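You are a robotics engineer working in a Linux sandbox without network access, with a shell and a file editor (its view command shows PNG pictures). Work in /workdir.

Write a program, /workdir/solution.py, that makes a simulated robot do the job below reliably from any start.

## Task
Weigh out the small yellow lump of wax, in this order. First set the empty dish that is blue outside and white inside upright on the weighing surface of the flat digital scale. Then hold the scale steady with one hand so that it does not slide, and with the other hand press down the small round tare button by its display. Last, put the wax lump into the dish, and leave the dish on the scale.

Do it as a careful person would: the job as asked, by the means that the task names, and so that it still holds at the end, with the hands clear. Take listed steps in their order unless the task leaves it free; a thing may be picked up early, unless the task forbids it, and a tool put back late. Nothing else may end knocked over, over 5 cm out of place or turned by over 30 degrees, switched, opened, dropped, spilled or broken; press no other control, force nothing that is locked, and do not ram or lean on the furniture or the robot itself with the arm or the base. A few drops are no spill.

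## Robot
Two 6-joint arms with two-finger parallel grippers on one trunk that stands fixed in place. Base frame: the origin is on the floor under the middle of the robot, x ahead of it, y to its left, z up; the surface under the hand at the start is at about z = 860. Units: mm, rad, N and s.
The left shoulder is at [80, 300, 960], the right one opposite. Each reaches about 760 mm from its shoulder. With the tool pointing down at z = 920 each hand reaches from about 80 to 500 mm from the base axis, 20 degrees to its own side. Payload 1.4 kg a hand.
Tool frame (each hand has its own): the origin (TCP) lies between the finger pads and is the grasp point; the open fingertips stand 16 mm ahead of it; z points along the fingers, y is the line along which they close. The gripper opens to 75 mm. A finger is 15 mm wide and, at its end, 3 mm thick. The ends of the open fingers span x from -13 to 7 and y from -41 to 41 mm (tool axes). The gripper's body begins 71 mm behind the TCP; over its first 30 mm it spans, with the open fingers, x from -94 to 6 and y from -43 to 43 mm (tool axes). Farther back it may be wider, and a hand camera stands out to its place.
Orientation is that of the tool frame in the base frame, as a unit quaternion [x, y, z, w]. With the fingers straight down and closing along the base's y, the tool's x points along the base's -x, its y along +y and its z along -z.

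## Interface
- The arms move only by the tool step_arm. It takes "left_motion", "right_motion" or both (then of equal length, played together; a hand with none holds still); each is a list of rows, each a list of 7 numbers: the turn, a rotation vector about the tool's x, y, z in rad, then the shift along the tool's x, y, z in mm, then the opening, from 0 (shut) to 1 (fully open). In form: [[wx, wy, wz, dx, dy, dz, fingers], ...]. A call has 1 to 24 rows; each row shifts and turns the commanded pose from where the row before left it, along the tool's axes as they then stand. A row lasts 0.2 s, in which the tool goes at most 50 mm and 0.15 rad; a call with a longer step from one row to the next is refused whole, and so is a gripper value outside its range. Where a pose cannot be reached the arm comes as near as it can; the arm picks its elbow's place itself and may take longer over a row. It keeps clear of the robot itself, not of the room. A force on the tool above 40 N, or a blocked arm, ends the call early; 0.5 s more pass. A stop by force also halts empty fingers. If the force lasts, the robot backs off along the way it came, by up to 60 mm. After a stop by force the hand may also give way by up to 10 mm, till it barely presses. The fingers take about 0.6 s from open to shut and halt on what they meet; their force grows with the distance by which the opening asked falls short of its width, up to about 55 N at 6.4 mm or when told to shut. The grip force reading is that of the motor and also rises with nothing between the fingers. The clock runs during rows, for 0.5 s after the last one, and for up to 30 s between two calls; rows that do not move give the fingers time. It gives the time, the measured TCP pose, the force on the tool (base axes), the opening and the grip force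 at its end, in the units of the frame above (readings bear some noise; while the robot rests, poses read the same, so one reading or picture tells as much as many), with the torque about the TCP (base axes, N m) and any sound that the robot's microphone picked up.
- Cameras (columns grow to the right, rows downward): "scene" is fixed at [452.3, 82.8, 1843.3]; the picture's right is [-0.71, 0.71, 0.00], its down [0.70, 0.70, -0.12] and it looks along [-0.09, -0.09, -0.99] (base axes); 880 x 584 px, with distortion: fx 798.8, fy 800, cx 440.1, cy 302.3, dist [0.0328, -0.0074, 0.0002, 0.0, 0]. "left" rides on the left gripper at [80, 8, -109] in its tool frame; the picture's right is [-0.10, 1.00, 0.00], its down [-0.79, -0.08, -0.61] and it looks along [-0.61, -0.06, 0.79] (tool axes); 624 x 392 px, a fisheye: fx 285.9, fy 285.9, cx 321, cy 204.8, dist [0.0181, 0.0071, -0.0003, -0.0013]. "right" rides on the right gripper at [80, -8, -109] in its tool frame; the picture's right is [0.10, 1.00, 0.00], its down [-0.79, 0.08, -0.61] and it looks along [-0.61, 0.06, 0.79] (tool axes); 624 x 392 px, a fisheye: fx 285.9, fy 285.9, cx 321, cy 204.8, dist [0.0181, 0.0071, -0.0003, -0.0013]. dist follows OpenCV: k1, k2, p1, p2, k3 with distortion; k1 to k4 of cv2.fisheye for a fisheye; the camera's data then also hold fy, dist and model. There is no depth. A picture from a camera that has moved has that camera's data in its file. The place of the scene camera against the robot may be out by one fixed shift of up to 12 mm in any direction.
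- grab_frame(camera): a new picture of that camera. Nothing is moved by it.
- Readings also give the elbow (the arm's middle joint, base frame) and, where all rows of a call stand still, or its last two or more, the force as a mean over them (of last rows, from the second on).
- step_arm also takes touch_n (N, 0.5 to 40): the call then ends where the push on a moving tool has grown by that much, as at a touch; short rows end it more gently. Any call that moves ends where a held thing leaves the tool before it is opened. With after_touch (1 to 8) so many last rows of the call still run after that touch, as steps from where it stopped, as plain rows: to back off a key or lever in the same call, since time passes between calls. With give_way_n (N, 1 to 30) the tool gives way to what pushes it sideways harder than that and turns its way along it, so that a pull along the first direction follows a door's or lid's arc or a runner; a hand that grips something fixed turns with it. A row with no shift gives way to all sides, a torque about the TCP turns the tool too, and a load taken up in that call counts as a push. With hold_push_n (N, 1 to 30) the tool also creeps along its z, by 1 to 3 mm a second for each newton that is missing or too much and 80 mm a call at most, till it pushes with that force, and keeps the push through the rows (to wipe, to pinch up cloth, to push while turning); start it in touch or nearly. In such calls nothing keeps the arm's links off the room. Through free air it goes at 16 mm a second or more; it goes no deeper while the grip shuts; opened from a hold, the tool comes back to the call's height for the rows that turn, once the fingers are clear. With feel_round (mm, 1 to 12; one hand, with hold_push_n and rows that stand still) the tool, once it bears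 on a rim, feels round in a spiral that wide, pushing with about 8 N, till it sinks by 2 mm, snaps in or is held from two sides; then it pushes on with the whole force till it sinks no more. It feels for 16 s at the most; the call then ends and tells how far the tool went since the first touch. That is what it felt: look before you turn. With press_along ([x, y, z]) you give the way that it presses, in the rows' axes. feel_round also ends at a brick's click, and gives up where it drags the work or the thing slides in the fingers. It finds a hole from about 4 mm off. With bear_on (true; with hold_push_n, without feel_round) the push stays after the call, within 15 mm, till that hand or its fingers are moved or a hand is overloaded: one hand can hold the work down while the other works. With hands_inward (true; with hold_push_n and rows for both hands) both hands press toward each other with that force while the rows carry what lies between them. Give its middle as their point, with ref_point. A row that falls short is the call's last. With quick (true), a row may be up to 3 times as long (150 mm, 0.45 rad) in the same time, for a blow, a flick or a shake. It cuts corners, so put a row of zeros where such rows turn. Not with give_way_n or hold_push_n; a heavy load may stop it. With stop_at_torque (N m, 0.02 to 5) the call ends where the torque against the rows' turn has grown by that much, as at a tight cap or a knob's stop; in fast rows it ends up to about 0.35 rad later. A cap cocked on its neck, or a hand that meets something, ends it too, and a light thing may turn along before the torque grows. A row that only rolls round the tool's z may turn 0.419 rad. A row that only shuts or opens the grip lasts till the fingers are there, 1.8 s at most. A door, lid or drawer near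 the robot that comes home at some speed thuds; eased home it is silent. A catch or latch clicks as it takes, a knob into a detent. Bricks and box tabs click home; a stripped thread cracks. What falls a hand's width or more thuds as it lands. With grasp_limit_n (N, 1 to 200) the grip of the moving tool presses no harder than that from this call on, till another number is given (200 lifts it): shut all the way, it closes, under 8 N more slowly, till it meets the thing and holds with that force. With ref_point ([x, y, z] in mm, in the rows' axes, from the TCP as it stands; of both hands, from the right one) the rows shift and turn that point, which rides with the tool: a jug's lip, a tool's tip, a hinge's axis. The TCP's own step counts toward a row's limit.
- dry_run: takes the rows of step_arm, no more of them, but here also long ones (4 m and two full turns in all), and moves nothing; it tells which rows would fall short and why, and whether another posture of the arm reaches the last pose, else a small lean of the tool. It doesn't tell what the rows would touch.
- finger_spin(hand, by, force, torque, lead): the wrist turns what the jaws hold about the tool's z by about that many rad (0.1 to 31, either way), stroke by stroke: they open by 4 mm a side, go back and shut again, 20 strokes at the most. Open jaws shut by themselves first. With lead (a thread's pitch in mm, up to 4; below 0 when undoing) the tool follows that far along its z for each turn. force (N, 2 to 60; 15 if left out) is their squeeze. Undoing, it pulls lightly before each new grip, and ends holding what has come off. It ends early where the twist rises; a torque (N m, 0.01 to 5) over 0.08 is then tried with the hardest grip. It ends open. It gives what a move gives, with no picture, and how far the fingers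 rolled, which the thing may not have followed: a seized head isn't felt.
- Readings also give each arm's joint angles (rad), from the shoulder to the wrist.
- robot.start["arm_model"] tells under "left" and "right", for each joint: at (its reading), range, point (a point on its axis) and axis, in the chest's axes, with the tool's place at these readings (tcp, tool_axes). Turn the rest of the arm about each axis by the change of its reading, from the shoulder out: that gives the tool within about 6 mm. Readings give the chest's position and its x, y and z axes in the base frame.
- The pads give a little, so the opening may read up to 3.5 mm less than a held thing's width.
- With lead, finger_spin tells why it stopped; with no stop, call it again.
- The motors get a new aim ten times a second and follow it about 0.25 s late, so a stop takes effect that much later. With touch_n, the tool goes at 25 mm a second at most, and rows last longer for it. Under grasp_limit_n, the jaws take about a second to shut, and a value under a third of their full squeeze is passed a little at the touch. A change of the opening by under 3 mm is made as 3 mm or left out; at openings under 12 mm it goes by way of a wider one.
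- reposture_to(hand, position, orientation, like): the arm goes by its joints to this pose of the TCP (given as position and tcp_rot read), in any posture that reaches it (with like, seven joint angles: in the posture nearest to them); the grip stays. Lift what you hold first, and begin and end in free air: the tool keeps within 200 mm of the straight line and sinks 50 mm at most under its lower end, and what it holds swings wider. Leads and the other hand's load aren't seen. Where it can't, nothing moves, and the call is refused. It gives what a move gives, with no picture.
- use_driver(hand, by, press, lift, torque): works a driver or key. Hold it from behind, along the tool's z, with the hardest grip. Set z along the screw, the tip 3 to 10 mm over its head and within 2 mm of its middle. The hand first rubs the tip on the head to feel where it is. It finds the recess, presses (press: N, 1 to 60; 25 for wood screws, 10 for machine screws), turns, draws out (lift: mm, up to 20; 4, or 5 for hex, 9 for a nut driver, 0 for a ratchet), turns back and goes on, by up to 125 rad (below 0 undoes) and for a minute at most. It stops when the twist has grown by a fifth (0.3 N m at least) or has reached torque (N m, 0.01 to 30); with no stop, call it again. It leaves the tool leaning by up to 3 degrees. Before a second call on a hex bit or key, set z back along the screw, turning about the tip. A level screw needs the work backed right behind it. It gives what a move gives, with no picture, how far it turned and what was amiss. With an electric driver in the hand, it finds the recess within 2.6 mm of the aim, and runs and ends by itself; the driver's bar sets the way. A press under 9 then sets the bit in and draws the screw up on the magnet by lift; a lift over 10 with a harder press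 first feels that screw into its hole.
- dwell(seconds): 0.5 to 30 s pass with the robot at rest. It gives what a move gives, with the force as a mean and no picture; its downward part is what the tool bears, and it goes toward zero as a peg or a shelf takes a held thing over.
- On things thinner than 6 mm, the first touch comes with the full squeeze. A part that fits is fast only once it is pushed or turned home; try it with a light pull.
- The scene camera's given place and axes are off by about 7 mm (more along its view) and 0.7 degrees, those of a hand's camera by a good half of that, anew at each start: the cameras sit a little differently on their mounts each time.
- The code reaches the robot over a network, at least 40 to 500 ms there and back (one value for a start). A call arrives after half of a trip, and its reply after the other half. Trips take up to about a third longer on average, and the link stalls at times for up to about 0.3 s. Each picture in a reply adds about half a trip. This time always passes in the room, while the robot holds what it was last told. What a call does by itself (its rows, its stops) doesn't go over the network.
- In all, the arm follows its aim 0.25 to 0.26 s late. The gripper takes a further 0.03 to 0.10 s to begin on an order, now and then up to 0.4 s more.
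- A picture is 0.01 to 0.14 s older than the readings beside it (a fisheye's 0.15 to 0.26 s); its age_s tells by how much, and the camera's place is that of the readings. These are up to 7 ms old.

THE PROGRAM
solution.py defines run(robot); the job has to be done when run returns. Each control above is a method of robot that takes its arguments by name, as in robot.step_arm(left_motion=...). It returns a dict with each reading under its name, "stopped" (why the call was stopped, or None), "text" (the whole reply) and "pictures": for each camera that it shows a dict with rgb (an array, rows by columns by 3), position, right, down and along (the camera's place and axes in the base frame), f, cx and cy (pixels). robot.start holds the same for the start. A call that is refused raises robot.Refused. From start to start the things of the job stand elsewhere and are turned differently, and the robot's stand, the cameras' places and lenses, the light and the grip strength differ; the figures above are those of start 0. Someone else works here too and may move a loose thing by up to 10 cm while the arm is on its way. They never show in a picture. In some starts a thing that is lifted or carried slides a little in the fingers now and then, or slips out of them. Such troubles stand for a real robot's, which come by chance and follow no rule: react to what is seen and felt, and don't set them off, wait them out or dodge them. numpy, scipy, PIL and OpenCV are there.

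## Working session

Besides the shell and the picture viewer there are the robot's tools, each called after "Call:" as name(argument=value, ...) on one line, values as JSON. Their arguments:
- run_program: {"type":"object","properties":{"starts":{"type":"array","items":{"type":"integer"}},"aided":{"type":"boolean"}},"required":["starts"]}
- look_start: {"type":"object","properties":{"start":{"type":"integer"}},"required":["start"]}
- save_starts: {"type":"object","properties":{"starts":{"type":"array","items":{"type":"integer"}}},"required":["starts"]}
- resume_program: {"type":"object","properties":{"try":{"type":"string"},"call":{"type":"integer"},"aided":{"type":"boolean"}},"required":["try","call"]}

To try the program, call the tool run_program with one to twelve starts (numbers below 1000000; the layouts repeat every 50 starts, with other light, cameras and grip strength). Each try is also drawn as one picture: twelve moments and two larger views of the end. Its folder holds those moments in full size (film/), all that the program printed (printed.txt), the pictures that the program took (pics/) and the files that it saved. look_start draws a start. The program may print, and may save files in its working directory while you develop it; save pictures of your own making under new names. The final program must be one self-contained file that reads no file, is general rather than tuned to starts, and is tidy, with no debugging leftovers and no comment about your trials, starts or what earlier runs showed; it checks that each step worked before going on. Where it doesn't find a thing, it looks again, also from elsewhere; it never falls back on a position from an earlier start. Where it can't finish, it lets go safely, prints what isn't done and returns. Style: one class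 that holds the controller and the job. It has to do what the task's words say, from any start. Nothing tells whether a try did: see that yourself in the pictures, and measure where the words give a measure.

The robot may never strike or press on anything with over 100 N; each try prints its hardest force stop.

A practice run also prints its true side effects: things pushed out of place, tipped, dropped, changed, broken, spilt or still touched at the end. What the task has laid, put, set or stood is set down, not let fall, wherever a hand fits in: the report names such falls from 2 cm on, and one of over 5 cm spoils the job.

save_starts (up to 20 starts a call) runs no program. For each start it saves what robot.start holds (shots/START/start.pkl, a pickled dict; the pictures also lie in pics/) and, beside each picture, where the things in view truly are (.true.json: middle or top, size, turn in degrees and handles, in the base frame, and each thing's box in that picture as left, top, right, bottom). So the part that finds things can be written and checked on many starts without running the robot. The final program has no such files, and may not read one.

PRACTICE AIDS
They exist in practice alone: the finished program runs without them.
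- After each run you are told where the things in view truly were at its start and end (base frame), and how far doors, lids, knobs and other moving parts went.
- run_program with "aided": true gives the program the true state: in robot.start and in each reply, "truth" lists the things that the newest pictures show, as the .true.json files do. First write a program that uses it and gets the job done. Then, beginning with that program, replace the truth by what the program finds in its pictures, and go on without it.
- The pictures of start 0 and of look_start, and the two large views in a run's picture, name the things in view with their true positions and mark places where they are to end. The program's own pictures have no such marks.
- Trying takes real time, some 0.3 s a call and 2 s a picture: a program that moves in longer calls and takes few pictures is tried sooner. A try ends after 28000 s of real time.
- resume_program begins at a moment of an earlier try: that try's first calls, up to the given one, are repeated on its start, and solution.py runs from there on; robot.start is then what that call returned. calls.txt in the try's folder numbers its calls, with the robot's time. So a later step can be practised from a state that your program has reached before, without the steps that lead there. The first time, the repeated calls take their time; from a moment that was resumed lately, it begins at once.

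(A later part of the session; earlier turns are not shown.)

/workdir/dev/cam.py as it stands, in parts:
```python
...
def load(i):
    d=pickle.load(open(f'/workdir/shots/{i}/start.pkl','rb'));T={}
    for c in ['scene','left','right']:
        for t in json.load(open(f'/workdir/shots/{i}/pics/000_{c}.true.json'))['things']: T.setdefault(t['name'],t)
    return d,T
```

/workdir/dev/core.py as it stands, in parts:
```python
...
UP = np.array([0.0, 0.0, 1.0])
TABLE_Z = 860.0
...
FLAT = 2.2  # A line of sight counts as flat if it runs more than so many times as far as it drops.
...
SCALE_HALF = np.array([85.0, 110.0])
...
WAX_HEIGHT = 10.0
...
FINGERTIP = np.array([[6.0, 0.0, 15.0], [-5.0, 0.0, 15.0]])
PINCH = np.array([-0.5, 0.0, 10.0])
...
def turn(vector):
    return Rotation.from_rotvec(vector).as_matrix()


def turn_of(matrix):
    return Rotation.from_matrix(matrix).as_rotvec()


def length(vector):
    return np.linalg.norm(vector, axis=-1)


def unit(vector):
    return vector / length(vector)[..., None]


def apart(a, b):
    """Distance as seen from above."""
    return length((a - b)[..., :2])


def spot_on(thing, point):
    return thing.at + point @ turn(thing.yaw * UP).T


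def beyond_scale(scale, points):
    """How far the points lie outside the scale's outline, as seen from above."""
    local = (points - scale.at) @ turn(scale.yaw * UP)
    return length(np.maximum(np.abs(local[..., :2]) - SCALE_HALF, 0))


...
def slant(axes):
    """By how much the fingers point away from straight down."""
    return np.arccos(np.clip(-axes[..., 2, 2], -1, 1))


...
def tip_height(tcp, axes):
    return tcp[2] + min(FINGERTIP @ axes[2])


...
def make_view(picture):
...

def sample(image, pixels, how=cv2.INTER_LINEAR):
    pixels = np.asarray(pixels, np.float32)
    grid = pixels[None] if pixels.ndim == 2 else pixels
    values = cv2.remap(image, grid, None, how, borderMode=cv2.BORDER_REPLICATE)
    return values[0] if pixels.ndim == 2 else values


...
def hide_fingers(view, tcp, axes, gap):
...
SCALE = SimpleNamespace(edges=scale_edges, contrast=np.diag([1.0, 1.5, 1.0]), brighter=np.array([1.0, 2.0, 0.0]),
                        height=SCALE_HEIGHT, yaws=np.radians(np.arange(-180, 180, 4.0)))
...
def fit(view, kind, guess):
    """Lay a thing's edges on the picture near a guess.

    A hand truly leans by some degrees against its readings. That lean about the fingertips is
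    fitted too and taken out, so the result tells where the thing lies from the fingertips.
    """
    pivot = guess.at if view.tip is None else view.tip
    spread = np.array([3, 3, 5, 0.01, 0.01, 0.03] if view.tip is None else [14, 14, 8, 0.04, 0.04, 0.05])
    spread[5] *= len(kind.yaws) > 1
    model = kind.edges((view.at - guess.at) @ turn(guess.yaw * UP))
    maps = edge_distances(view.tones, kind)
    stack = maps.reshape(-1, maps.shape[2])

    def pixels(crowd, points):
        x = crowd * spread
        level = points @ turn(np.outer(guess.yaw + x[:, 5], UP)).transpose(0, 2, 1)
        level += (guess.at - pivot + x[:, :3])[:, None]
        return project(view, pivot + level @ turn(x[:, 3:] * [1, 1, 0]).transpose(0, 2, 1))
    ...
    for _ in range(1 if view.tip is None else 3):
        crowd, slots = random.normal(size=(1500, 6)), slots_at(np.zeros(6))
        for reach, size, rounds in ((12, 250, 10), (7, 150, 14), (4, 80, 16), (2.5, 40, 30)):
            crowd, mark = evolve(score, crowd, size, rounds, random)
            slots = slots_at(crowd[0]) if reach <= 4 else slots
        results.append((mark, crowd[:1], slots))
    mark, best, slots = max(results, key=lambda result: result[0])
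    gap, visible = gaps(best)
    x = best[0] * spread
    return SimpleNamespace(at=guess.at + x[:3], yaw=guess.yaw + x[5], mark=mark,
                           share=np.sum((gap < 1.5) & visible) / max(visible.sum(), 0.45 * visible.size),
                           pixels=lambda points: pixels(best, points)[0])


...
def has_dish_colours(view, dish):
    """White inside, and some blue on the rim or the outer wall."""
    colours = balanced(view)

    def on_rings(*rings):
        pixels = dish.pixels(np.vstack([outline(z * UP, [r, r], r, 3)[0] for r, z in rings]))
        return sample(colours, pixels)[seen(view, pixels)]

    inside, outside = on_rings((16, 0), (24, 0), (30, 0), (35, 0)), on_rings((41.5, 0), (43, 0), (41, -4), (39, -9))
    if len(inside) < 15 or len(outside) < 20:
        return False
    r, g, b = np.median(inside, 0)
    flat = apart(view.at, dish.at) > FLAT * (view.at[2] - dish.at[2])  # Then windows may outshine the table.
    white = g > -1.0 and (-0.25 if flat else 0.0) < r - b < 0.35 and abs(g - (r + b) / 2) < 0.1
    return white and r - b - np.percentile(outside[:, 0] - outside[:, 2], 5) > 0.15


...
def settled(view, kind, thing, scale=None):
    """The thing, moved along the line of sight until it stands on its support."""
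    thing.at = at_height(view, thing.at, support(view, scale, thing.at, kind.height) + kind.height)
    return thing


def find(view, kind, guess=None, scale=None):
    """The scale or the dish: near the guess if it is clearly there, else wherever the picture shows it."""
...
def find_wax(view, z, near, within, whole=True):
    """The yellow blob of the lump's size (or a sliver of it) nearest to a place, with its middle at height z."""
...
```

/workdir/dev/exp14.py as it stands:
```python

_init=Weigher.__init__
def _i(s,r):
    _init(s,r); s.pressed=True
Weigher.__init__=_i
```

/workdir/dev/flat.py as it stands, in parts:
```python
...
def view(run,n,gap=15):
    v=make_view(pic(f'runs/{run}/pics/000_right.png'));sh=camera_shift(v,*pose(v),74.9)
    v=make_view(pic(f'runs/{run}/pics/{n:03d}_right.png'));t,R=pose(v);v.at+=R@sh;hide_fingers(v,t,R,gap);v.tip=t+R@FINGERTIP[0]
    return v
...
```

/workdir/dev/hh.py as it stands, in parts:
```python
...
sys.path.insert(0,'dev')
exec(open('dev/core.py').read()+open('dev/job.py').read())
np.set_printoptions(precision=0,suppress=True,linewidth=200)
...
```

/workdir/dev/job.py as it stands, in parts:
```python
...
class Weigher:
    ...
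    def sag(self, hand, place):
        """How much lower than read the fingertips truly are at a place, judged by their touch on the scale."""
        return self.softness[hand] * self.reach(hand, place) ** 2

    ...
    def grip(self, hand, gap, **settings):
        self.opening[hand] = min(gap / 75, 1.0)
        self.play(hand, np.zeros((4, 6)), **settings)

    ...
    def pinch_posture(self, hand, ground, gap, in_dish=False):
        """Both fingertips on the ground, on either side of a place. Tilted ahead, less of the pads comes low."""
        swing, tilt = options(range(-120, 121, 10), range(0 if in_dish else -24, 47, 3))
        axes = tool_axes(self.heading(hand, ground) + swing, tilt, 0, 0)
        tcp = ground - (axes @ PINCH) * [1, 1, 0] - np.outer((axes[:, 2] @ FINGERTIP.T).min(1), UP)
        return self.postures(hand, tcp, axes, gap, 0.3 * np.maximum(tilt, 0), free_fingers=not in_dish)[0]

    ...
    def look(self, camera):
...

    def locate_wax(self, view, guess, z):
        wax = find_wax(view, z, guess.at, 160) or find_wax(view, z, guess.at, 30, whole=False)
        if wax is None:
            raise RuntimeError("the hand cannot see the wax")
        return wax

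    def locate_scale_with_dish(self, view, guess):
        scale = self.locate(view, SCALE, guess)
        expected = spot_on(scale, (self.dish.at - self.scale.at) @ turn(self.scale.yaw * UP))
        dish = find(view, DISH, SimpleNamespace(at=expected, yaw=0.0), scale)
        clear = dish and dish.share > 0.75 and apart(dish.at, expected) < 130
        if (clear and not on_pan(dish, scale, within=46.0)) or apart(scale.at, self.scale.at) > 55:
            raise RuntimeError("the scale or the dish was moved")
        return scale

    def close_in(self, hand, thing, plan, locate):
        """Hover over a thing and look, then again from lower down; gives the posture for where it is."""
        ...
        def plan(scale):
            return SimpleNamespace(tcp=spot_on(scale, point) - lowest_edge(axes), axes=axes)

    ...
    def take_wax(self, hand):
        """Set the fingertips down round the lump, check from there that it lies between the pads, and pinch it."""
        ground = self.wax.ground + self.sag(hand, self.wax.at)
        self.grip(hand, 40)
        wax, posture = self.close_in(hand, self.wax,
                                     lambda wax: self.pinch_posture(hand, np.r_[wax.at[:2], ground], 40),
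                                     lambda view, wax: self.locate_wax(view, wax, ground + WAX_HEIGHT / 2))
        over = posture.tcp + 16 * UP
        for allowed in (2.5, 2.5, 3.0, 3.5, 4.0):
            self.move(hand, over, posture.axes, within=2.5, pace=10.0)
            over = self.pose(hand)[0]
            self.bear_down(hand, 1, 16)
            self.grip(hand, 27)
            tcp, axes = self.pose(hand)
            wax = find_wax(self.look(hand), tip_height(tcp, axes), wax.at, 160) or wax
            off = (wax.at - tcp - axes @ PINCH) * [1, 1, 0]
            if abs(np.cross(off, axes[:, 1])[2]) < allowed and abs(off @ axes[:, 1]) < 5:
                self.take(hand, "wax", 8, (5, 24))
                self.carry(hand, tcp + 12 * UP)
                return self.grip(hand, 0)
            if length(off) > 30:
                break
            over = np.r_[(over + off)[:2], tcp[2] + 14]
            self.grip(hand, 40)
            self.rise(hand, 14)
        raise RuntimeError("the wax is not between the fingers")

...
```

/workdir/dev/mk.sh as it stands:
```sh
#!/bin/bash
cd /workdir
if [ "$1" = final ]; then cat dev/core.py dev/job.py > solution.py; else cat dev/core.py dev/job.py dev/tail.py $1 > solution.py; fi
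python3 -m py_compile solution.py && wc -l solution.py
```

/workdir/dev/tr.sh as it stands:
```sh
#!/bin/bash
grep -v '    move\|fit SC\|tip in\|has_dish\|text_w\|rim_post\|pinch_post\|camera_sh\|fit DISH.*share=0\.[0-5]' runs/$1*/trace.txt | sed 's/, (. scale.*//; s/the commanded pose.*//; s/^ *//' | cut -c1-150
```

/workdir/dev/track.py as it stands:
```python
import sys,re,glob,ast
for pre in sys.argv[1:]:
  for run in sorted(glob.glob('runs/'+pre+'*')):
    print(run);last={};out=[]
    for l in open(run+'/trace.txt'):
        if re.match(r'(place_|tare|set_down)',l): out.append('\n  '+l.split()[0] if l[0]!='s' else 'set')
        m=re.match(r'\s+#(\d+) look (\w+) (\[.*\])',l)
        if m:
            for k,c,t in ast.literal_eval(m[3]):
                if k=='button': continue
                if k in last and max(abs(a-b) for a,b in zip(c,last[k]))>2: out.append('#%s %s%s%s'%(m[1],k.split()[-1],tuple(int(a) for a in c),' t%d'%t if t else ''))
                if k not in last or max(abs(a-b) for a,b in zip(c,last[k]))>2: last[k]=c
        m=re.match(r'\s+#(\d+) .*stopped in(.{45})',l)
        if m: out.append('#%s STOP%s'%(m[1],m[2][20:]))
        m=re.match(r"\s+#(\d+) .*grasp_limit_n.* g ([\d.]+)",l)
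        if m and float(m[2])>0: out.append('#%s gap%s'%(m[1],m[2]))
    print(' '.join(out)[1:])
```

```bash
cd /workdir; cp dev/core.py dev/core_b5.py; cp dev/job.py dev/job_b5.py
python3 - <<'E'
import re
p='dev/core.py';s=open(p).read()
old='''    x = best[0] * spread
    return SimpleNamespace(at=guess.at + x[:3], yaw=guess.yaw + x[5], mark=mark,
'''
new='''    x = best[0] * spread
    lean = turn(x[3:] * [1, 1, 0])
    righted = SimpleNamespace(**{**vars(view), "at": pivot + (view.at - pivot) @ lean, "axes": lean.T @ view.axes})
    return SimpleNamespace(at=guess.at + x[:3], yaw=guess.yaw + x[5], mark=mark, view=righted,
'''
assert old in s
open(p,'w').write(s.replace(old,new))
E
cat > dev/onscale.py <<'E'
import sys,pickle,glob,json,numpy as np,cv2,re
sys.path.insert(0,'dev')
from core import *
np.set_printoptions(precision=1,suppress=True,linewidth=200)
def pic(name):
    d=json.load(open(name[:-4]+'.json'));d['rgb']=cv2.imread(name)[...,::-1].copy();return d
for pre in sys.argv[1:]:
    run=sorted(glob.glob('runs/'+pre+'*'))[0];L=pickle.load(open(run+'/log.pkl','rb'));T=open(run+'/trace.txt').read()
    sh=[np.array(m.split(),float) for m in re.findall(r'camera_shift  -> \[(.*)\]',T)[:2]];sh=dict(zip(('left','right'),sh))
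    ls=[e for e in L if e[0]=='look'];files=sorted(glob.glob(run+'/pics/*.png'));files=files[len(files)-len(ls):]
    scale=None;print(run);k=0
    for e,f in zip(ls,files):
        _,n,cam,r,truth=e;tr={t['name']:t for t in truth or []}
        if cam=='scene':
            v=make_view(pic(f));w=tr.get('wax lump');on=w and 880<w['centre'][2]<888
            if on:
                scale=settled(v,SCALE,find(v,SCALE,scale));wax=find_wax(v,883,np.array(w['centre'],float),60)
                print(' scene',n,'wax in scale frame',wax and (wax.at-scale.at)@turn(scale.yaw*UP))
            continue
        if not scale or not on: continue
        k+=1
        if k>14: break
        tcp=np.array(r[cam+'_position']);R=Rotation.from_quat(r[cam+'_tcp_rot']).as_matrix()
        v=make_view(pic(f));v.at+=R@sh[cam];hide_fingers(v,tcp,R,r[cam+'_finger_gap']);v.tip=tcp+R@FINGERTIP[0]
        s=find(v,SCALE,scale);line='  #%d %s gap%.0f slant%.0f tip z %.1f pinch %s'%(n,cam[0],r[cam+'_finger_gap'],np.degrees(slant(R)),tip_height(tcp,R),(tcp+R@PINCH)[:2])
        if s:
            w=find_wax(s.view,s.at[2]+5,wax.at,160)
            line+=' | scale %s s%.2f lean %.1f wax %s local %s'%(s.at,s.share,np.degrees(length(turn_of(s.view.axes@v.axes.T))),w and w.at,w and (w.at-s.at)@turn(s.yaw*UP))
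        print(line)
E
python3 dev/onscale.py 043_start245 042_start95 042_start84
```

```text
runs/043_start245
 scene 83 wax in scale frame [ 27.6 -10.6   5. ]
  #87 r gap40 slant45 tip z 967.2 pinch [617.1 -59.9] | scale [666.1   7.6 888.9] s0.87 lean 4.1 wax [671.7 -21.4 893.9] local [ 27.7 -10.3   5. ]
  #89 r gap40 slant47 tip z 924.1 pinch [649.4 -35.8] | scale [668.5   5.6 890.5] s0.87 lean 4.3 wax [671.7 -24.8 895.5] local [ 27.7 -13.1   5. ]
  #93 r gap28 slant53 tip z 894.4 pinch [674.7 -23.6] | scale [665.6   4.4 892.1] s0.82 lean 4.2 wax [654.  -38.6 897.1] local [ 31.1 -32.    5. ]
  #100 r gap28 slant46 tip z 892.5 pinch [652.7 -37.7] | scale [669.7   2.4 890. ] s0.89 lean 4.2 wax [665.7 -33.1 895. ] local [ 28.5 -21.6   5. ]
 scene 105 wax in scale frame [26.8 -9.3  5. ]
  #109 l gap40 slant45 tip z 948.1 pinch [611.2  13.3] | scale [672.8 -11.3 879.5] s0.75 lean 4.3 wax [675.1 -37.1 884.5] local [24.1 -9.7  5. ]
  #111 l gap40 slant53 tip z 908.6 pinch [658.9 -22.3] | scale [673.1  -9.4 881.9] s0.67 lean 4.5 wax [671.5 -31.7 886.9] local [ 18.9 -11.9   5. ]
  #118 l gap27 slant64 tip z 903.4 pinch [694.4 -44.1]
  #125 l gap27 slant65 tip z 905.2 pinch [689.8 -42.9]
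 scene 132 wax in scale frame [26.9 -9.3  5. ]
  #136 l gap40 slant45 tip z 950.7 pinch [613.7  16.2] | scale [672.1 -10.9 880.7] s0.75 lean 4.2 wax [674.8 -36.5 885.7] local [24.1 -9.1  5. ]
  #138 l gap40 slant53 tip z 911.6 pinch [656.3 -24.3] | scale [673.   -9.2 881.8] s0.64 lean 4.5 wax None local None
  #144 l gap28 slant64 tip z 902.7 pinch [694.8 -44.2]
  #152 l gap28 slant64 tip z 904.4 pinch [689.8 -41.6]
 scene 159 wax in scale frame [26.8 -9.3  5. ]
  #163 l gap40 slant45 tip z 947.7 pinch [612.3  14.8] | scale [672.4 -10.8 879.8] s0.73 lean 4.4 wax [673.9 -36.3 884.8] local [ 23.4 -10.2   5. ]
  #165 l gap40 slant53 tip z 911.5 pinch [659.1 -23. ] | scale [673.1  -9.1 882. ] s0.67 lean 4.4 wax [674.7 -34.1 887. ] local [ 22.8 -10.2   5. ]
runs/042_start95
 scene 78 wax in scale frame [ 44.  -38.5   5. ]
  #82 r gap40 slant45 tip z 951.3 pinch [577.6 -69.7] | scale [666.1   8.5 885.9] s0.84 lean 3.2 wax [653.5 -49.7 890.9] local [ 43.5 -40.7   5. ]
  #84 r gap40 slant45 tip z 947.3 pinch [615.2 -68.1] | scale [667.4   4.  887.9] s0.83 lean 2.9 wax [654.6 -55.2 892.9] local [ 44.2 -41.4   5. ]
  #86 r gap40 slant45 tip z 907.4 pinch [649.9 -54.3] | scale [670.1   3.4 888. ] s0.77 lean 3.4 wax [653.8 -57.9 893. ] local [ 44.2 -45.5   5. ]
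  #93 r gap28 slant54 tip z 893.3 pinch [690.7 -38.9] | scale [666.9   2.9 890.3] s0.71 lean 2.8 wax [639.6 -63.8 895.3] local [ 43.  -57.9   5. ]
 scene 97 wax in scale frame [ 43.9 -38.5   5. ]
  #101 r gap40 slant45 tip z 950.4 pinch [578.4 -70.1] | scale [666.3   9.5 885.7] s0.73 lean 3.2 wax [653.7 -49.2 890.7] local [ 44.  -40.8   5. ]
  #103 r gap40 slant45 tip z 947.6 pinch [621.4 -78.1] | scale [667.8   4.9 887.4] s0.84 lean 3.2 wax [656.  -55.5 892.4] local [ 45.8 -41.    5. ]
  #106 r gap40 slant46 tip z 911.5 pinch [655.3 -54.2] | scale [669.    7.  890.6] s0.79 lean 3.2 wax [653.2 -56.4 895.6] local [ 46.1 -46.3   5. ]
  #111 r gap28 slant55 tip z 894.2 pinch [691.8 -30.6] | scale [666.2   4.1 891.5] s0.80 lean 2.8 wax [637.9 -68.  896.5] local [ 47.  -61.5   5. ]
 scene 116 wax in scale frame [ 43.9 -38.5   5. ]
  #120 r gap40 slant45 tip z 951.9 pinch [578.3 -70.5] | scale [666.2   9.3 885.8] s0.69 lean 3.2 wax [652.8 -49.4 890.8] local [ 43.4 -41.6   5. ]
  #122 r gap40 slant45 tip z 946.7 pinch [615.2 -66.8] | scale [667.9   3.7 887.8] s0.85 lean 2.9 wax [655.6 -55.2 892.8] local [ 44.2 -40.8   5. ]
  #124 r gap40 slant45 tip z 907.9 pinch [651.1 -53. ] | scale [669.4   3.8 889.3] s0.82 lean 3.2 wax [651.8 -58.  894.3] local [ 44.2 -46.6   5. ]
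  #128 r gap28 slant54 tip z 893.7 pinch [693.5 -39.8] | scale [667.9   0.8 890.6] s0.74 lean 2.9 wax [639.4 -66.6 895.6] local [ 43.2 -59.    5. ]
 scene 133 wax in scale frame [ 44.  -38.6   5. ]
  #137 r gap40 slant46 tip z 953.7 pinch [579.4 -70.3] | scale [666.2   9.2 885.8] s0.71 lean 3.0 wax [652.6 -49.1 890.8] local [ 43.1 -41.5   5. ]
  #139 r gap40 slant45 tip z 946.6 pinch [614.5 -68.1] | scale [668.5   5.  887.6] s0.83 lean 3.2 wax [656.2 -54.8 892.6] local [ 45.1 -41.2   5. ]
runs/042_start84
 scene 83 wax in scale frame [66.  54.6  5. ]
  #87 r gap40 slant42 tip z 948.0 pinch [564.4 -66.2] | scale [589.3  48.4 866.4] s0.80 lean 3.2 wax [622.8 -29.5 871.4] local [62.9 56.7  5. ]
  #89 r gap40 slant36 tip z 909.2 pinch [579.6 -59.3] | scale [588.1  47.9 867.7] s0.85 lean 3.1 wax [622.2 -29.6 872.7] local [62.3 57.4  5. ]
  #93 r gap27 slant37 tip z 869.8 pinch [603.3 -44.8] | scale [590.   57.2 869. ] s0.78 lean 3.5 wax [616.4 -33.8 874. ] local [78.7 52.9  5. ]
  #102 r gap28 slant41 tip z 869.5 pinch [625.  -26.1] | scale [590.3  57.4 868.3] s0.81 lean 3.3 wax [617.4 -34.1 873.3] local [78.6 54.2  5. ]
  #110 r gap28 slant41 tip z 869.6 pinch [630.8 -25.9] | scale [591.9  56.  868.5] s0.82 lean 3.4 wax [616.3 -37.5 873.5] local [81.6 51.8  5. ]
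 scene 117 wax in scale frame [72.  49.3  5. ]
  #121 l gap40 slant46 tip z 949.7 pinch [550.5   4.6] | scale [596.1  45.8 874.1] s0.66 lean 1.4 wax [618.3 -40.8 879.1] local [75.3 48.1  5. ]
  #123 l gap40 slant44 tip z 906.9 pinch [577.4 -17.4] | scale [578.9  53.5 877.9] s0.58 lean 1.0 wax [610.4 -36.2 882.9] local [74.9 58.5  5. ]
  #129 l gap27 slant47 tip z 878.1 pinch [615.  -36.7]
  #136 l gap28 slant50 tip z 878.2 pinch [630.3 -47.3]
  #144 l gap28 slant48 tip z 878.5 pinch [623.8 -43.3]
 scene 151 wax in scale frame [70.4 47.9  5. ]
  #155 l gap40 slant45 tip z 953.3 pinch [549.4   6.9] | scale [587.2  47.  875.1] s0.65 lean 1.0 wax [612.2 -36.  880.1] local [70.3 50.7  5. ]
  #157 l gap40 slant45 tip z 908.3 pinch [576.2 -20. ] | scale [578.1  55.2 881. ] s0.56 lean 1.7 wax [603.6 -30.5 886. ] local [73.3 51.1  5. ]
  #161 l gap28 slant48 tip z 878.5 pinch [618.6 -37.9]
  #170 l gap28 slant48 tip z 878.6 pinch [621.8 -39. ]
```

```bash
cd /workdir; python3 - <<'E'
def sub(p,*pairs):
    s=open(p).read()
    for old,new in pairs:
        assert s.count(old)==1,old
        s=s.replace(old,new)
    open(p,'w').write(s)
sub('dev/core.py',
('''def sample(image, pixels''','''def seen_flat(view, point):
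    return apart(view.at, point) > FLAT * (view.at[2] - point[2])


def sample(image, pixels'''),
('''    flat = apart(view.at, dish.at) > FLAT * (view.at[2] - dish.at[2])  # Then windows may outshine the table.
    white = g > -1.0 and (-0.25 if flat else 0.0) < r - b < 0.35 and abs(g - (r + b) / 2) < 0.1
''','''    coolest = -0.25 if seen_flat(view, dish.at) else 0.0  # In a flat view, windows may outshine the table.
    white = g > -1.0 and coolest < r - b < 0.35 and abs(g - (r + b) / 2) < 0.1
'''),
('''def beyond_scale(scale, points):
    """How far the points lie outside the scale's outline, as seen from above."""
    local = (points - scale.at) @ turn(scale.yaw * UP)
    return length(np.maximum(np.abs(local[..., :2]) - SCALE_HALF, 0))
''','''def local_to(thing, points):
    return (points - thing.at) @ turn(thing.yaw * UP)


def beyond_scale(scale, points):
    """How far the points lie outside the scale's outline, as seen from above."""
    return length(np.maximum(np.abs(local_to(scale, points)[..., :2]) - SCALE_HALF, 0))
'''),
('''kind.edges((view.at - guess.at) @ turn(guess.yaw * UP))''','''kind.edges(local_to(guess, view.at))'''),
('''    fitted too and taken out, so the result tells where the thing lies from the fingertips.
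''','''    fitted too and taken out, so the result and its view tell where things lie from the fingertips.
'''))
sub('dev/job.py',
('''    def locate_wax(self, view, guess, z):
        wax = find_wax(view, z, guess.at, 160) or find_wax(view, z, guess.at, 30, whole=False)
        if wax is None:
            raise RuntimeError("the hand cannot see the wax")
        return wax
''','''    def sight_wax(self, view, near, whole=True):
        """The lump near a place, if it shows. Seen flat on the mirroring glass, the scale tells how far off it is."""
        on_scale = self.wax.ground > TABLE_Z
        scale = on_scale and find(view, SCALE, self.scale)
        if scale:
            view, near = scale.view, spot_on(scale, np.r_[local_to(self.scale, self.wax.at)[:2], WAX_HEIGHT / 2])
        wax = find_wax(view, near[2], near, 160 if whole else 30, whole)
        if wax and on_scale and seen_flat(view, near):
            ahead = unit((wax.at - view.at) * [1, 1, 0])
            wax.at += ahead * ((near - wax.at) @ ahead)
        return wax

    def locate_wax(self, view, guess):
        wax = self.sight_wax(view, guess.at) or self.sight_wax(view, guess.at, whole=False)
        if wax is None:
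            raise RuntimeError("the hand cannot see the wax")
        return wax
'''),
('''spot_on(scale, (self.dish.at - self.scale.at) @ turn(self.scale.yaw * UP))''','''spot_on(scale, local_to(self.scale, self.dish.at))'''),
('''        ground = self.wax.ground + self.sag(hand, self.wax.at)
        self.grip(hand, 40)
        wax, posture = self.close_in(hand, self.wax,
                                     lambda wax: self.pinch_posture(hand, np.r_[wax.at[:2], ground], 40),
                                     lambda view, wax: self.locate_wax(view, wax, ground + WAX_HEIGHT / 2))
''','''        def plan(wax):
            return self.pinch_posture(hand, wax.at - WAX_HEIGHT / 2 * UP, 40)

        self.grip(hand, 40)
        expected = SimpleNamespace(at=self.wax.at + self.sag(hand, self.wax.at) * UP)
        wax, posture = self.close_in(hand, expected, plan, self.locate_wax)
'''),
('''            wax = find_wax(self.look(hand), tip_height(tcp, axes), wax.at, 160) or wax
''','''            wax = self.sight_wax(self.look(hand), np.r_[wax.at[:2], tip_height(tcp, axes)]) or wax
'''))
E
dev/mk.sh dev/exp14.py; awk 'length>120' solution.py | head -3; sed -n 78,86p runs/043_start245/calls.txt; grep -n 'look scene' runs/042_start95/trace.txt runs/042_start84/trace.txt | cut -c1-170 | head -14
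```

```text
1128 solution.py
            s.start = s.last = {**robot.start, **r, 'pictures': {h: robot.grab_frame(camera=h)['pictures'][h] for h in HANDS}}
        _w('      #%d t%.1f' % (s.n, r['time_s']), h[0], len(kw[h + '_motion']), {k: v for k, v in kw.items() if 'motion' not in k and k != 'press_along'} or '',
           np.array(r[h + '_position']), 'F', np.array(r[h + '_force']), 'g', r[h + '_finger_gap'], r[h + '_finger_force'], r['stopped'] or '', extra or '')
78 184.8 s step_arm
79 186.4 s step_arm
80 188.1 s step_arm
81 193.5 s step_arm
82 195.5 s step_arm
83 195.6 s grab_frame
84 202.0 s step_arm
85 207.6 s step_arm
86 209.0 s step_arm
runs/042_start95/trace.txt:13:      #5 look scene [('g dish', [653.0, 238.0, 875.0], 0), ('x lump', [559.0, -272.0, 865.0], 0), (' scale', [667.0, -2.0, 869.0], 0), ('but
runs/042_start95/trace.txt:84:      #27 look scene [('g dish', [682.0, 11.0, 893.0], 0), ('x lump', [559.0, -272.0, 865.0], 0), (' scale', [667.0, -2.0, 869.0], 0), ('but
runs/042_start95/trace.txt:175:      #56 look scene [('g dish', [682.0, 11.0, 893.0], 0), ('x lump', [559.0, -272.0, 865.0], 0), (' scale', [667.0, -2.0, 869.0], 0), ('bu
runs/042_start95/trace.txt:231:      #78 look scene [('g dish', [682.0, 11.0, 893.0], 0), ('x lump', [655.0, -60.0, 883.0], 0), (' scale', [667.0, -2.0, 869.0], 0), ('but
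runs/042_start95/trace.txt:280:      #97 look scene [('g dish', [690.0, 24.0, 893.0], 0), ('x lump', [655.0, -60.0, 883.0], 0), (' scale', [667.0, -2.0, 869.0], 0), ('but
runs/042_start95/trace.txt:329:      #116 look scene [('g dish', [691.0, 30.0, 893.0], 0), ('x lump', [655.0, -60.0, 883.0], 0), (' scale', [667.0, -2.0, 869.0], 0), ('bu
runs/042_start95/trace.txt:376:      #133 look scene [('g dish', [691.0, 30.0, 893.0], 0), ('x lump', [655.0, -60.0, 883.0], 0), (' scale', [667.0, -2.0, 869.0], 0), ('bu
runs/042_start95/trace.txt:426:      #153 look scene [('g dish', [691.0, 30.0, 893.0], 0), ('x lump', [655.0, -60.0, 883.0], 0), (' scale', [667.0, -2.0, 869.0], 0), ('bu
runs/042_start95/trace.txt:476:      #173 look scene [('g dish', [691.0, 30.0, 893.0], 0), ('x lump', [655.0, -60.0, 883.0], 0), (' scale', [667.0, -2.0, 869.0], 0), ('bu
runs/042_start95/trace.txt:523:      #190 look scene [('g dish', [691.0, 30.0, 893.0], 0), ('x lump', [655.0, -60.0, 883.0], 0), (' scale', [667.0, -2.0, 869.0], 0), ('bu
runs/042_start95/trace.txt:570:      #207 look scene [('g dish', [691.0, 30.0, 893.0], 0), ('x lump', [655.0, -60.0, 883.0], 0), (' scale', [667.0, -2.0, 869.0], 0), ('bu
runs/042_start95/trace.txt:632:      #235 look scene [('g dish', [691.0, 30.0, 893.0], 0), ('x lump', [655.0, -60.0, 883.0], 0), (' scale', [667.0, -2.0, 869.0], 0), ('bu
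runs/042_start95/trace.txt:680:      #253 look scene [('g dish', [691.0, 30.0, 893.0], 0), ('x lump', [655.0, -60.0, 883.0], 0), (' scale', [667.0, -2.0, 869.0], 0), ('bu
runs/042_start84/trace.txt:13:      #5 look scene [('g dish', [635.0, 234.0, 875.0], 0), ('x lump', [585.0, -185.0, 865.0], 0), (' scale', [586.0, 49.0, 869.0], 0), ('but
```

Call:
resume_program(try="043_start245", call=82, aided=true)

```text
start 245: the program ran to its end; ended at 466 s after 131 calls; force stops 0; side effects: none; picture: runs/044_start245/film.png
truly, at the start (base frame, mm): weighing dish middle [653.0, 238.0, 875.0], turned 3.0 degrees; pigment scale pan top [683.0, 7.0, 878.0], turned -61.0 degrees; pigment scale middle [667.0, -2.0, 869.0], turned -61.0 degrees; pigment scale tare button middle [619.0, -92.0, 879.0], slid to -0.0 (shut 0.0, open 2.0); wax lump middle [559.0, -272.0, 865.0], turned 103.0 degrees; recipe card middle [630.0, -680.0, 860.0], its own corners [[588.0, -619.0, 860.0], [597.0, -746.0, 860.0], [672.0, -741.0, 860.0], [663.0, -614.0, 860.0]], 100% lying open
truly, at the end (base frame, mm): weighing dish middle [693.0, 48.0, 893.0], turned -13.0 degrees; pigment scale pan top [683.0, 7.0, 878.0], turned -61.0 degrees; pigment scale middle [667.0, -2.0, 869.0], turned -61.0 degrees; pigment scale tare button middle [619.0, -92.0, 879.0], slid to -0.0 (shut 0.0, open 2.0); wax lump middle [703.0, 45.0, 891.0], turned 88.0 degrees; recipe card middle [630.0, -680.0, 860.0], its own corners [[588.0, -619.0, 860.0], [597.0, -746.0, 860.0], [672.0, -741.0, 860.0], [663.0, -614.0, 860.0]], 100% lying open
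truly, parts that move: pigment scale tare button slides from 0 (shut) to 2 (open) mm: -0 at the start, -0 to 2 on the way, -0 at the end
Trouble: the wax is not between the fingers.
Trouble: the left hand missed the wax.
The wax is weighed out.
```

Call:
resume_program(try="042_start95", call=77, aided=true)

```text
start 95: the program ran to its end; ended at 380 s after 76 calls; force stops 0; side effects: none; picture: runs/045_start95/film.png
truly, at the start (base frame, mm): weighing dish middle [653.0, 238.0, 875.0], turned 3.0 degrees; pigment scale pan top [683.0, 7.0, 878.0], turned -61.0 degrees; pigment scale middle [667.0, -2.0, 869.0], turned -61.0 degrees; pigment scale tare button middle [619.0, -92.0, 879.0], slid to -0.0 (shut 0.0, open 2.0); wax lump middle [559.0, -272.0, 865.0], turned 103.0 degrees; recipe card middle [630.0, -680.0, 860.0], its own corners [[588.0, -619.0, 860.0], [597.0, -746.0, 860.0], [672.0, -741.0, 860.0], [663.0, -614.0, 860.0]], 100% lying open
truly, at the end (base frame, mm): weighing dish middle [675.0, 11.0, 893.0], turned -30.0 degrees; pigment scale pan top [683.0, 7.0, 878.0], turned -61.0 degrees; pigment scale middle [667.0, -2.0, 869.0], turned -61.0 degrees; pigment scale tare button middle [619.0, -92.0, 879.0], slid to -0.0 (shut 0.0, open 2.0); wax lump middle [665.0, 9.0, 891.0], turned -1.0 degrees; recipe card middle [630.0, -680.0, 860.0], its own corners [[588.0, -619.0, 860.0], [597.0, -746.0, 860.0], [672.0, -741.0, 860.0], [663.0, -614.0, 860.0]], 100% lying open
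truly, parts that move: pigment scale tare button slides from 0 (shut) to 2 (open) mm: -0 at the start, -0 to 2 on the way, -0 at the end
Trouble: the right hand was stopped (stopped in row 3 (right hand): the held thing left the tool; the commanded pose is now the measured one).
Trouble: the right hand was stopped (stopped in row 4 (right hand): the held thing left the tool; the commanded pose is now the measured one).
The wax is weighed out.
```

Call:
resume_program(try="042_start84", call=82, aided=true)

```text
start 84: the program ran to its end; ended at 282 s after 40 calls; force stops 0; side effects: none; picture: runs/046_start84/film.png
truly, at the start (base frame, mm): weighing dish middle [635.0, 234.0, 875.0], turned 100.0 degrees; pigment scale pan top [603.0, 43.0, 878.0], turned -109.0 degrees; pigment scale middle [586.0, 49.0, 869.0], turned -109.0 degrees; pigment scale tare button middle [487.0, 25.0, 879.0], slid to -0.0 (shut 0.0, open 2.0); wax lump middle [585.0, -185.0, 865.0], turned -61.0 degrees; recipe card middle [580.0, -630.0, 860.0], its own corners [[538.0, -569.0, 860.0], [547.0, -696.0, 860.0], [622.0, -691.0, 860.0], [613.0, -564.0, 860.0]], 100% lying open; batch stamp middle [730.0, -570.0, 899.0], turned -90.0 degrees
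truly, at the end (base frame, mm): weighing dish middle [608.0, 40.0, 893.0], turned 83.0 degrees; pigment scale pan top [603.0, 43.0, 878.0], turned -109.0 degrees; pigment scale middle [586.0, 49.0, 869.0], turned -109.0 degrees; pigment scale tare button middle [487.0, 25.0, 879.0], slid to -0.0 (shut 0.0, open 2.0); wax lump middle [615.0, 47.0, 893.0], turned -148.0 degrees; recipe card middle [580.0, -630.0, 860.0], its own corners [[538.0, -569.0, 860.0], [547.0, -696.0, 860.0], [622.0, -691.0, 860.0], [613.0, -564.0, 860.0]], 100% lying open; ink pad middle [630.0, -800.0, 868.0], turned -90.0 degrees; batch stamp middle [730.0, -570.0, 899.0], turned -90.0 degrees
truly, parts that move: pigment scale tare button slides from 0 (shut) to 2 (open) mm: -0 at the start, -0 to 2 on the way, -0 at the end
The wax is weighed out.
```

```bash
cd /workdir; python3 dev/track.py 044 045 046; grep -v 'fit SC\|tip in\|has_dish\|text_w\|rim_post\|camera_sh\|fit DISH\|pinch_post' runs/045_start95/trace.txt | sed "s/, (' scale.*//; s/the commanded pose.*//; s/R(slant \([0-9]*\)[^)]*)/s\1/; s/^ *//" | cut -c1-140 | head -75
```

```text
runs/044_start245
  place_wax #14 dish(707, 34, 893) 
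  place_wax #83 gap0.9 #89 lump(662, -30, 883) 
  place_wax #108 gap17.2 #118 lump(705, 27, 928) t6 set #128 dish(693, 48, 893) #128 lump(703, 45, 891)
runs/045_start95
  place_wax #15 gap13.3 #16 STOP the held thing left the  #20 lump(627, -66, 883) 
  place_wax #37 gap17.1 #42 STOP the held thing left the  #46 lump(632, -53, 883) 
  place_wax #57 gap12.9 #65 lump(679, 12, 925) t13 set #73 dish(675, 11, 893) #73 lump(665, 9, 891)
runs/046_start84
  place_wax #11 dish(608, 40, 893) #19 gap8.4 #29 lump(609, 42, 946) t91 set #37 lump(615, 47, 893) t86
withdraw 
survey scale dish display wax 
#1 look scene [('g dish', [682.0, 11.0, 893.0], 0), ('x lump', [655.0, -60.0, 883.0], 0)
find_wax  -> <at=[648.6 -68.1 880. ] yaw=0.00>
place_wax 
#2 t212.9 r 4  [ 298.5 -519.8  960.2] F [-2.3  1.6 -1.9] g 38.8 0.0  
move right [583.  -93.9 963.2] s42 {'within': 8.0}
#3 t218.6 r 24  [581.8 -97.6 961.9] F [-6.5 -3.5 -2.5] g 38.8 0.1  
#4 t219.7 r 2  [582.  -95.3 961.1] F [-6.6 -3.2 -1.4] g 38.8 0.0  
#5 look right [('g dish', [682.0, 11.0, 893.0], 0), ('x lump', [655.0, -60.0, 883.0], 0)
find_wax  -> <at=[654.4 -51.6 891.7] yaw=0.00>
move right [619.8 -66.  931.5] s45 {'within': 8.0}
#6 t222.5 r 5  [624.  -64.5 935.4] F [-3.3 -1.2  0.9] g 38.8 0.1  
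#7 look right [('g dish', [682.0, 11.0, 893.0], 0), ('x lump', [655.0, -60.0, 883.0], 0)
find_wax  -> <at=[653.  -54.1 893.5] yaw=0.00>
move right [650.5 -54.9 919.4] s45 {'within': 2.5, 'pace': 10.0}
#8 t225.6 r 7  [647.7 -56.3 914.8] F [-11.2  -6.   -3. ] g 38.8 0.0  
#9 t226.9 r 3  [654.7 -53.2 928.5] F [12.   5.3  2.2] g 38.8 0.0  
#10 t228.4 r 4  [649.  -54.7 907.8] F [5.6 1.8 1.2] g 38.8 0.0  
#11 t229.9 r 4  [648.5 -56.4 928.7] F [7.7 3.5 0.7] g 38.8 0.1  
bear_down right 1 16 
#12 t233.8 r 15 {'hold_push_n': 1} [649.8 -55.7 907.2] F [-6.  -1.5 -0.1] g 38.8 0.0  
#13 t235.8 r 4  [649.2 -55.  907.4] F [1.7 1.3 0.4] g 26.9 0.0  
#14 look right [('g dish', [682.0, 11.0, 893.0], 0), ('x lump', [655.0, -60.0, 883.0], 0)
find_wax  -> <at=[644.  -61.4 895.6] yaw=0.00>
#15 t239.4 r 4 {'grasp_limit_n': 8} [652.4 -53.3 911.3] F [0.9 0.6 0.4] g 13.3 5.5  
move right [649.2 -55.  919.4] s47 8.00 {'pace': 16.0}
#16 t240.8 r 3  [645.1 -58.  907.1] F [-1.5 -1.5 -1.5] g 0.0 25.6 stopped in row 3 (right hand): the held thing left the tool; 
withdraw 
move right [622.8 -67.4 955. ] 
#17 t242.6 r 5  [624.9 -65.9 948.5] F [7.2 4.2 0.8] g 0.0 25.4  
move right [ 300. -520.  965.] s12 
#18 t248.1 r 24  [ 316.4 -500.6  966.6] F [-3.6  4.5 -3.7] g 0.0 25.1  
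#19 t249.7 r 5  [ 299.1 -523.1  968.3] F [-1.6  2.9 -1.4] g 0.0 25.4  
survey scale dish display wax 
#20 look scene [('g dish', [682.0, 11.0, 893.0], 0), ('x lump', [627.0, -66.0, 883.0], 0)
find_wax  -> <at=[620.8 -74.2 880. ] yaw=0.00>
place_wax 
#21 t256.3 r 4  [ 299.2 -523.6  968.6] F [-2.1  3.3 -1.7] g 39.9 0.1  
move right [567.6 -95.5 963.7] s36 {'within': 8.0}
#22 t262.1 r 24  [566.5 -97.5 965.8] F [-11.2  -4.4  -3.5] g 39.9 0.0  
#23 t263.1 r 2  [567.8 -95.8 965.9] F [-5.8 -2.5 -2. ] g 39.9 0.1  
#24 look right [('g dish', [682.0, 11.0, 893.0], 0), ('x lump', [627.0, -66.0, 883.0], 0)
find_wax  -> <at=[628.2 -57.1 890.4] yaw=0.00>
move right [599.7 -75.8 930.6] s42 {'within': 8.0}
#25 t266.2 r 6  [598.3 -74.2 928.2] F [2.1 0.3 2. ] g 39.9 0.1  
#26 look right [('g dish', [682.0, 11.0, 893.0], 0), ('x lump', [627.0, -66.0, 883.0], 0)
find_wax  -> <at=[627.1 -63.3 892.5] yaw=0.00>
move right [625.6 -64.2 918.7] s42 {'within': 2.5, 'pace': 10.0}
#27 t269.2 r 7  [627.1 -64.1 922.1] F [-0.8 -1.   0.6] g 39.9 0.0  
bear_down right 1 16 
#28 t272.9 r 15 {'hold_push_n': 1} [629.4 -63.5 906.4] F [7.1 2.2 4.5] g 39.9 0.4  
#29 t275.0 r 4  [628.7 -62.3 905.9] F [-4.8 -1.5  0.2] g 26.9 0.1  
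#30 look right [('g dish', [682.0, 11.0, 893.0], 0), ('x lump', [627.0, -66.0, 883.0], 0)
find_wax  -> <at=[622.4 -68.1 893.3] yaw=0.00>
#31 t280.8 r 4  [629.2 -63.7 906. ] F [-5.5 -1.7 -0.4] g 40.2 0.1  
move right [629.2 -63.7 920. ] {'within': 6.0, 'pace': 15.0}
#32 t282.3 r 4  [627.5 -64.5 918.4] F [-6.1 -1.6 -1.7] g 39.9 0.0  
move right [623.8 -67.1 919.9] s42 {'within': 2.5, 'pace': 10.0}
#33 t283.6 r 3  [622.  -67.6 916.7] F [8.6 2.6 0. ] g 39.9 0.1  
bear_down right 1 16 
#34 t287.3 r 15 {'hold_push_n': 1} [624.2 -67.  906.6] F [8.  3.6 4.2] g 39.9 0.3  
#35 t289.6 r 4  [624.  -65.8 906.6] F [1.2 0.5 0.9] g 27.3 0.0  
#36 look right [('g dish', [682.0, 11.0, 893.0], 0), ('x lump', [627.0, -66.0, 883.0], 0)
find_wax  -> <at=[621.1 -67.  893.7] yaw=0.00>
#37 t295.8 r 4 {'grasp_limit_n': 8} [623.7 -67.  906.2] F [-4.3 -2.3 -0.4] g 17.1 8.8  
move right [624.  -65.8 918.6] s42 8.00 {'pace': 16.0}
#38 t297.3 r 4  [622.  -66.8 908.5] F [-8.3 -3.3 -1.3] g 17.1 8.5  
#39 t298.6 r 3  [624.1 -66.6 921.8] F [12.8  3.2  0.6] g 17.1 8.7  
#40 t300.1 r 4  [624.5 -66.8 921.7] F [ 5.1  1.9 -0.3] g 17.1 8.5  
move right [623.7 -67.  924.2] s42 4.00 {'pace': 16.0}
#41 t301.4 r 3  [624.4 -66.7 921.8] F [5.2 0.9 0. ] g 17.1 8.7  
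move right [631.5 -54.6 924.2] s45 8.00 {'pace': 16.0}
#42 t303.6 r 4  [630.4 -56.2 921.3] F [-4.9 -2.4 -2.3] g 0.0 24.6 stopped in row 4 (right hand): the held thing left the tool; 
withdraw 
```

```bash
cd /workdir; dev/mk.sh final; awk 'length>120' solution.py; python3 -m pyflakes solution.py 2>&1 | head; diff dev/final_v1.py solution.py; cp solution.py dev/final_v2.py; md5sum solution.py
```

```text
1049 solution.py
python3.13: No module named pyflakes
17a18
> FLAT = 2.2  # A line of sight counts as flat if it runs more than so many times as far as it drops.
80a82,85
> def local_to(thing, points):
>     return (points - thing.at) @ turn(thing.yaw * UP)
> 
> 
83,84c88
<     local = (points - scale.at) @ turn(scale.yaw * UP)
<     return length(np.maximum(np.abs(local[..., :2]) - SCALE_HALF, 0))
---
>     return length(np.maximum(np.abs(local_to(scale, points)[..., :2]) - SCALE_HALF, 0))
166a171,174
> def tip_height(tcp, axes):
>     return tcp[2] + min(FINGERTIP @ axes[2])
> 
> 
212a221,224
> def seen_flat(view, point):
>     return apart(view.at, point) > FLAT * (view.at[2] - point[2])
> 
> 
357c369
<         total[apart(places, view.at) > 2.2 * (view.at[2] - TABLE_Z - kind.height)] = 0
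---
>         total[apart(places, view.at) > FLAT * (view.at[2] - TABLE_Z - kind.height)] = 0
382c394
<     fitted too and taken out, so the result tells where the thing lies from the fingertips.
---
>     fitted too and taken out, so the result and its view tell where things lie from the fingertips.
387c399
<     model = kind.edges((view.at - guess.at) @ turn(guess.yaw * UP))
---
>     model = kind.edges(local_to(guess, view.at))
422c434,436
<     return SimpleNamespace(at=guess.at + x[:3], yaw=guess.yaw + x[5], mark=mark,
---
>     lean = turn(x[3:] * [1, 1, 0])
>     righted = SimpleNamespace(**{**vars(view), "at": pivot + (view.at - pivot) @ lean, "axes": lean.T @ view.axes})
>     return SimpleNamespace(at=guess.at + x[:3], yaw=guess.yaw + x[5], mark=mark, view=righted,
446c460,461
<     white = g > -1.0 and 0.0 < r - b < 0.35 and abs(g - (r + b) / 2) < 0.1
---
>     coolest = -0.25 if seen_flat(view, dish.at) else 0.0  # In a flat view, windows may outshine the table.
>     white = g > -1.0 and coolest < r - b < 0.35 and abs(g - (r + b) / 2) < 0.1
521a537
>         self.softness = dict.fromkeys(HANDS, 0.0)
547a564,570
>     def reach(self, hand, place):
>         return apart(place, self.arms[hand].pivots[0])
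> 
>     def sag(self, hand, place):
>         """How much lower than read the fingertips truly are at a place, judged by their touch on the scale."""
>         return self.softness[hand] * self.reach(hand, place) ** 2
> 
566c589
<         most = BACKLASH * [1, apart(tcp, self.arms[hand].pivots[0]) / 500, 1, 1, 1, 1]
---
>         most = BACKLASH * [1, self.reach(hand, tcp) / 500, 1, 1, 1, 1]
774,775c797,810
<     def locate_wax(self, view, guess, z):
<         wax = find_wax(view, z, guess.at, 160) or find_wax(view, z, guess.at, 30, whole=False)
---
>     def sight_wax(self, view, near, whole=True):
>         """The lump near a place, if it shows. Seen flat on the mirroring glass, the scale tells how far off it is."""
>         on_scale = self.wax.ground > TABLE_Z
>         scale = on_scale and find(view, SCALE, self.scale)
>         if scale:
>             view, near = scale.view, spot_on(scale, np.r_[local_to(self.scale, self.wax.at)[:2], WAX_HEIGHT / 2])
>         wax = find_wax(view, near[2], near, 160 if whole else 30, whole)
>         if wax and on_scale and seen_flat(view, near):
>             ahead = unit((wax.at - view.at) * [1, 1, 0])
>             wax.at += ahead * ((near - wax.at) @ ahead)
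>         return wax
> 
>     def locate_wax(self, view, guess):
>         wax = self.sight_wax(view, guess.at) or self.sight_wax(view, guess.at, whole=False)
782c817
<         expected = spot_on(scale, (self.dish.at - self.scale.at) @ turn(self.scale.yaw * UP))
---
>         expected = spot_on(scale, local_to(self.scale, self.dish.at))
904a940,942
>         tcp, axes = self.pose(hand)
>         sag = np.clip(tip_height(tcp, axes) - TABLE_Z - SCALE_HEIGHT, -6, 13)
>         self.softness[hand] = sag / max(self.reach(hand, tcp), 400) ** 2
920c958,960
<         ground = self.wax.ground
---
>         def plan(wax):
>             return self.pinch_posture(hand, wax.at - WAX_HEIGHT / 2 * UP, 40)
> 
922,924c962,963
<         wax, posture = self.close_in(hand, self.wax,
<                                      lambda wax: self.pinch_posture(hand, np.r_[wax.at[:2], ground], 40),
<                                      lambda view, wax: self.locate_wax(view, wax, ground + WAX_HEIGHT / 2))
---
>         expected = SimpleNamespace(at=self.wax.at + self.sag(hand, self.wax.at) * UP)
>         wax, posture = self.close_in(hand, expected, plan, self.locate_wax)
932c971
<             wax = find_wax(self.look(hand), tcp[2] + min(FINGERTIP @ axes[2]), wax.at, 160) or wax
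---
>             wax = self.sight_wax(self.look(hand), np.r_[wax.at[:2], tip_height(tcp, axes)]) or wax
952c991,993
<         tcp = self.load[hand].tcp + (TABLE_Z + SCALE_HEIGHT + 18 - self.wax.ground) * UP
---
>         origin = self.load[hand]
>         sinks = self.sag(hand, self.dish.at) - (tip_height(origin.tcp, origin.axes) - self.wax.ground)
>         tcp = origin.tcp + (TABLE_Z + SCALE_HEIGHT + 18 - self.wax.ground) * UP
956c997
<         tcp = tcp + unit(way) * max(length(way) - 85, 0)
---
>         tcp = tcp + unit(way) * max(length(way) - 85, 0) + max(sinks, 0) * UP
c7b9a703fbbc64f22234ade6b07b9778  solution.py
```

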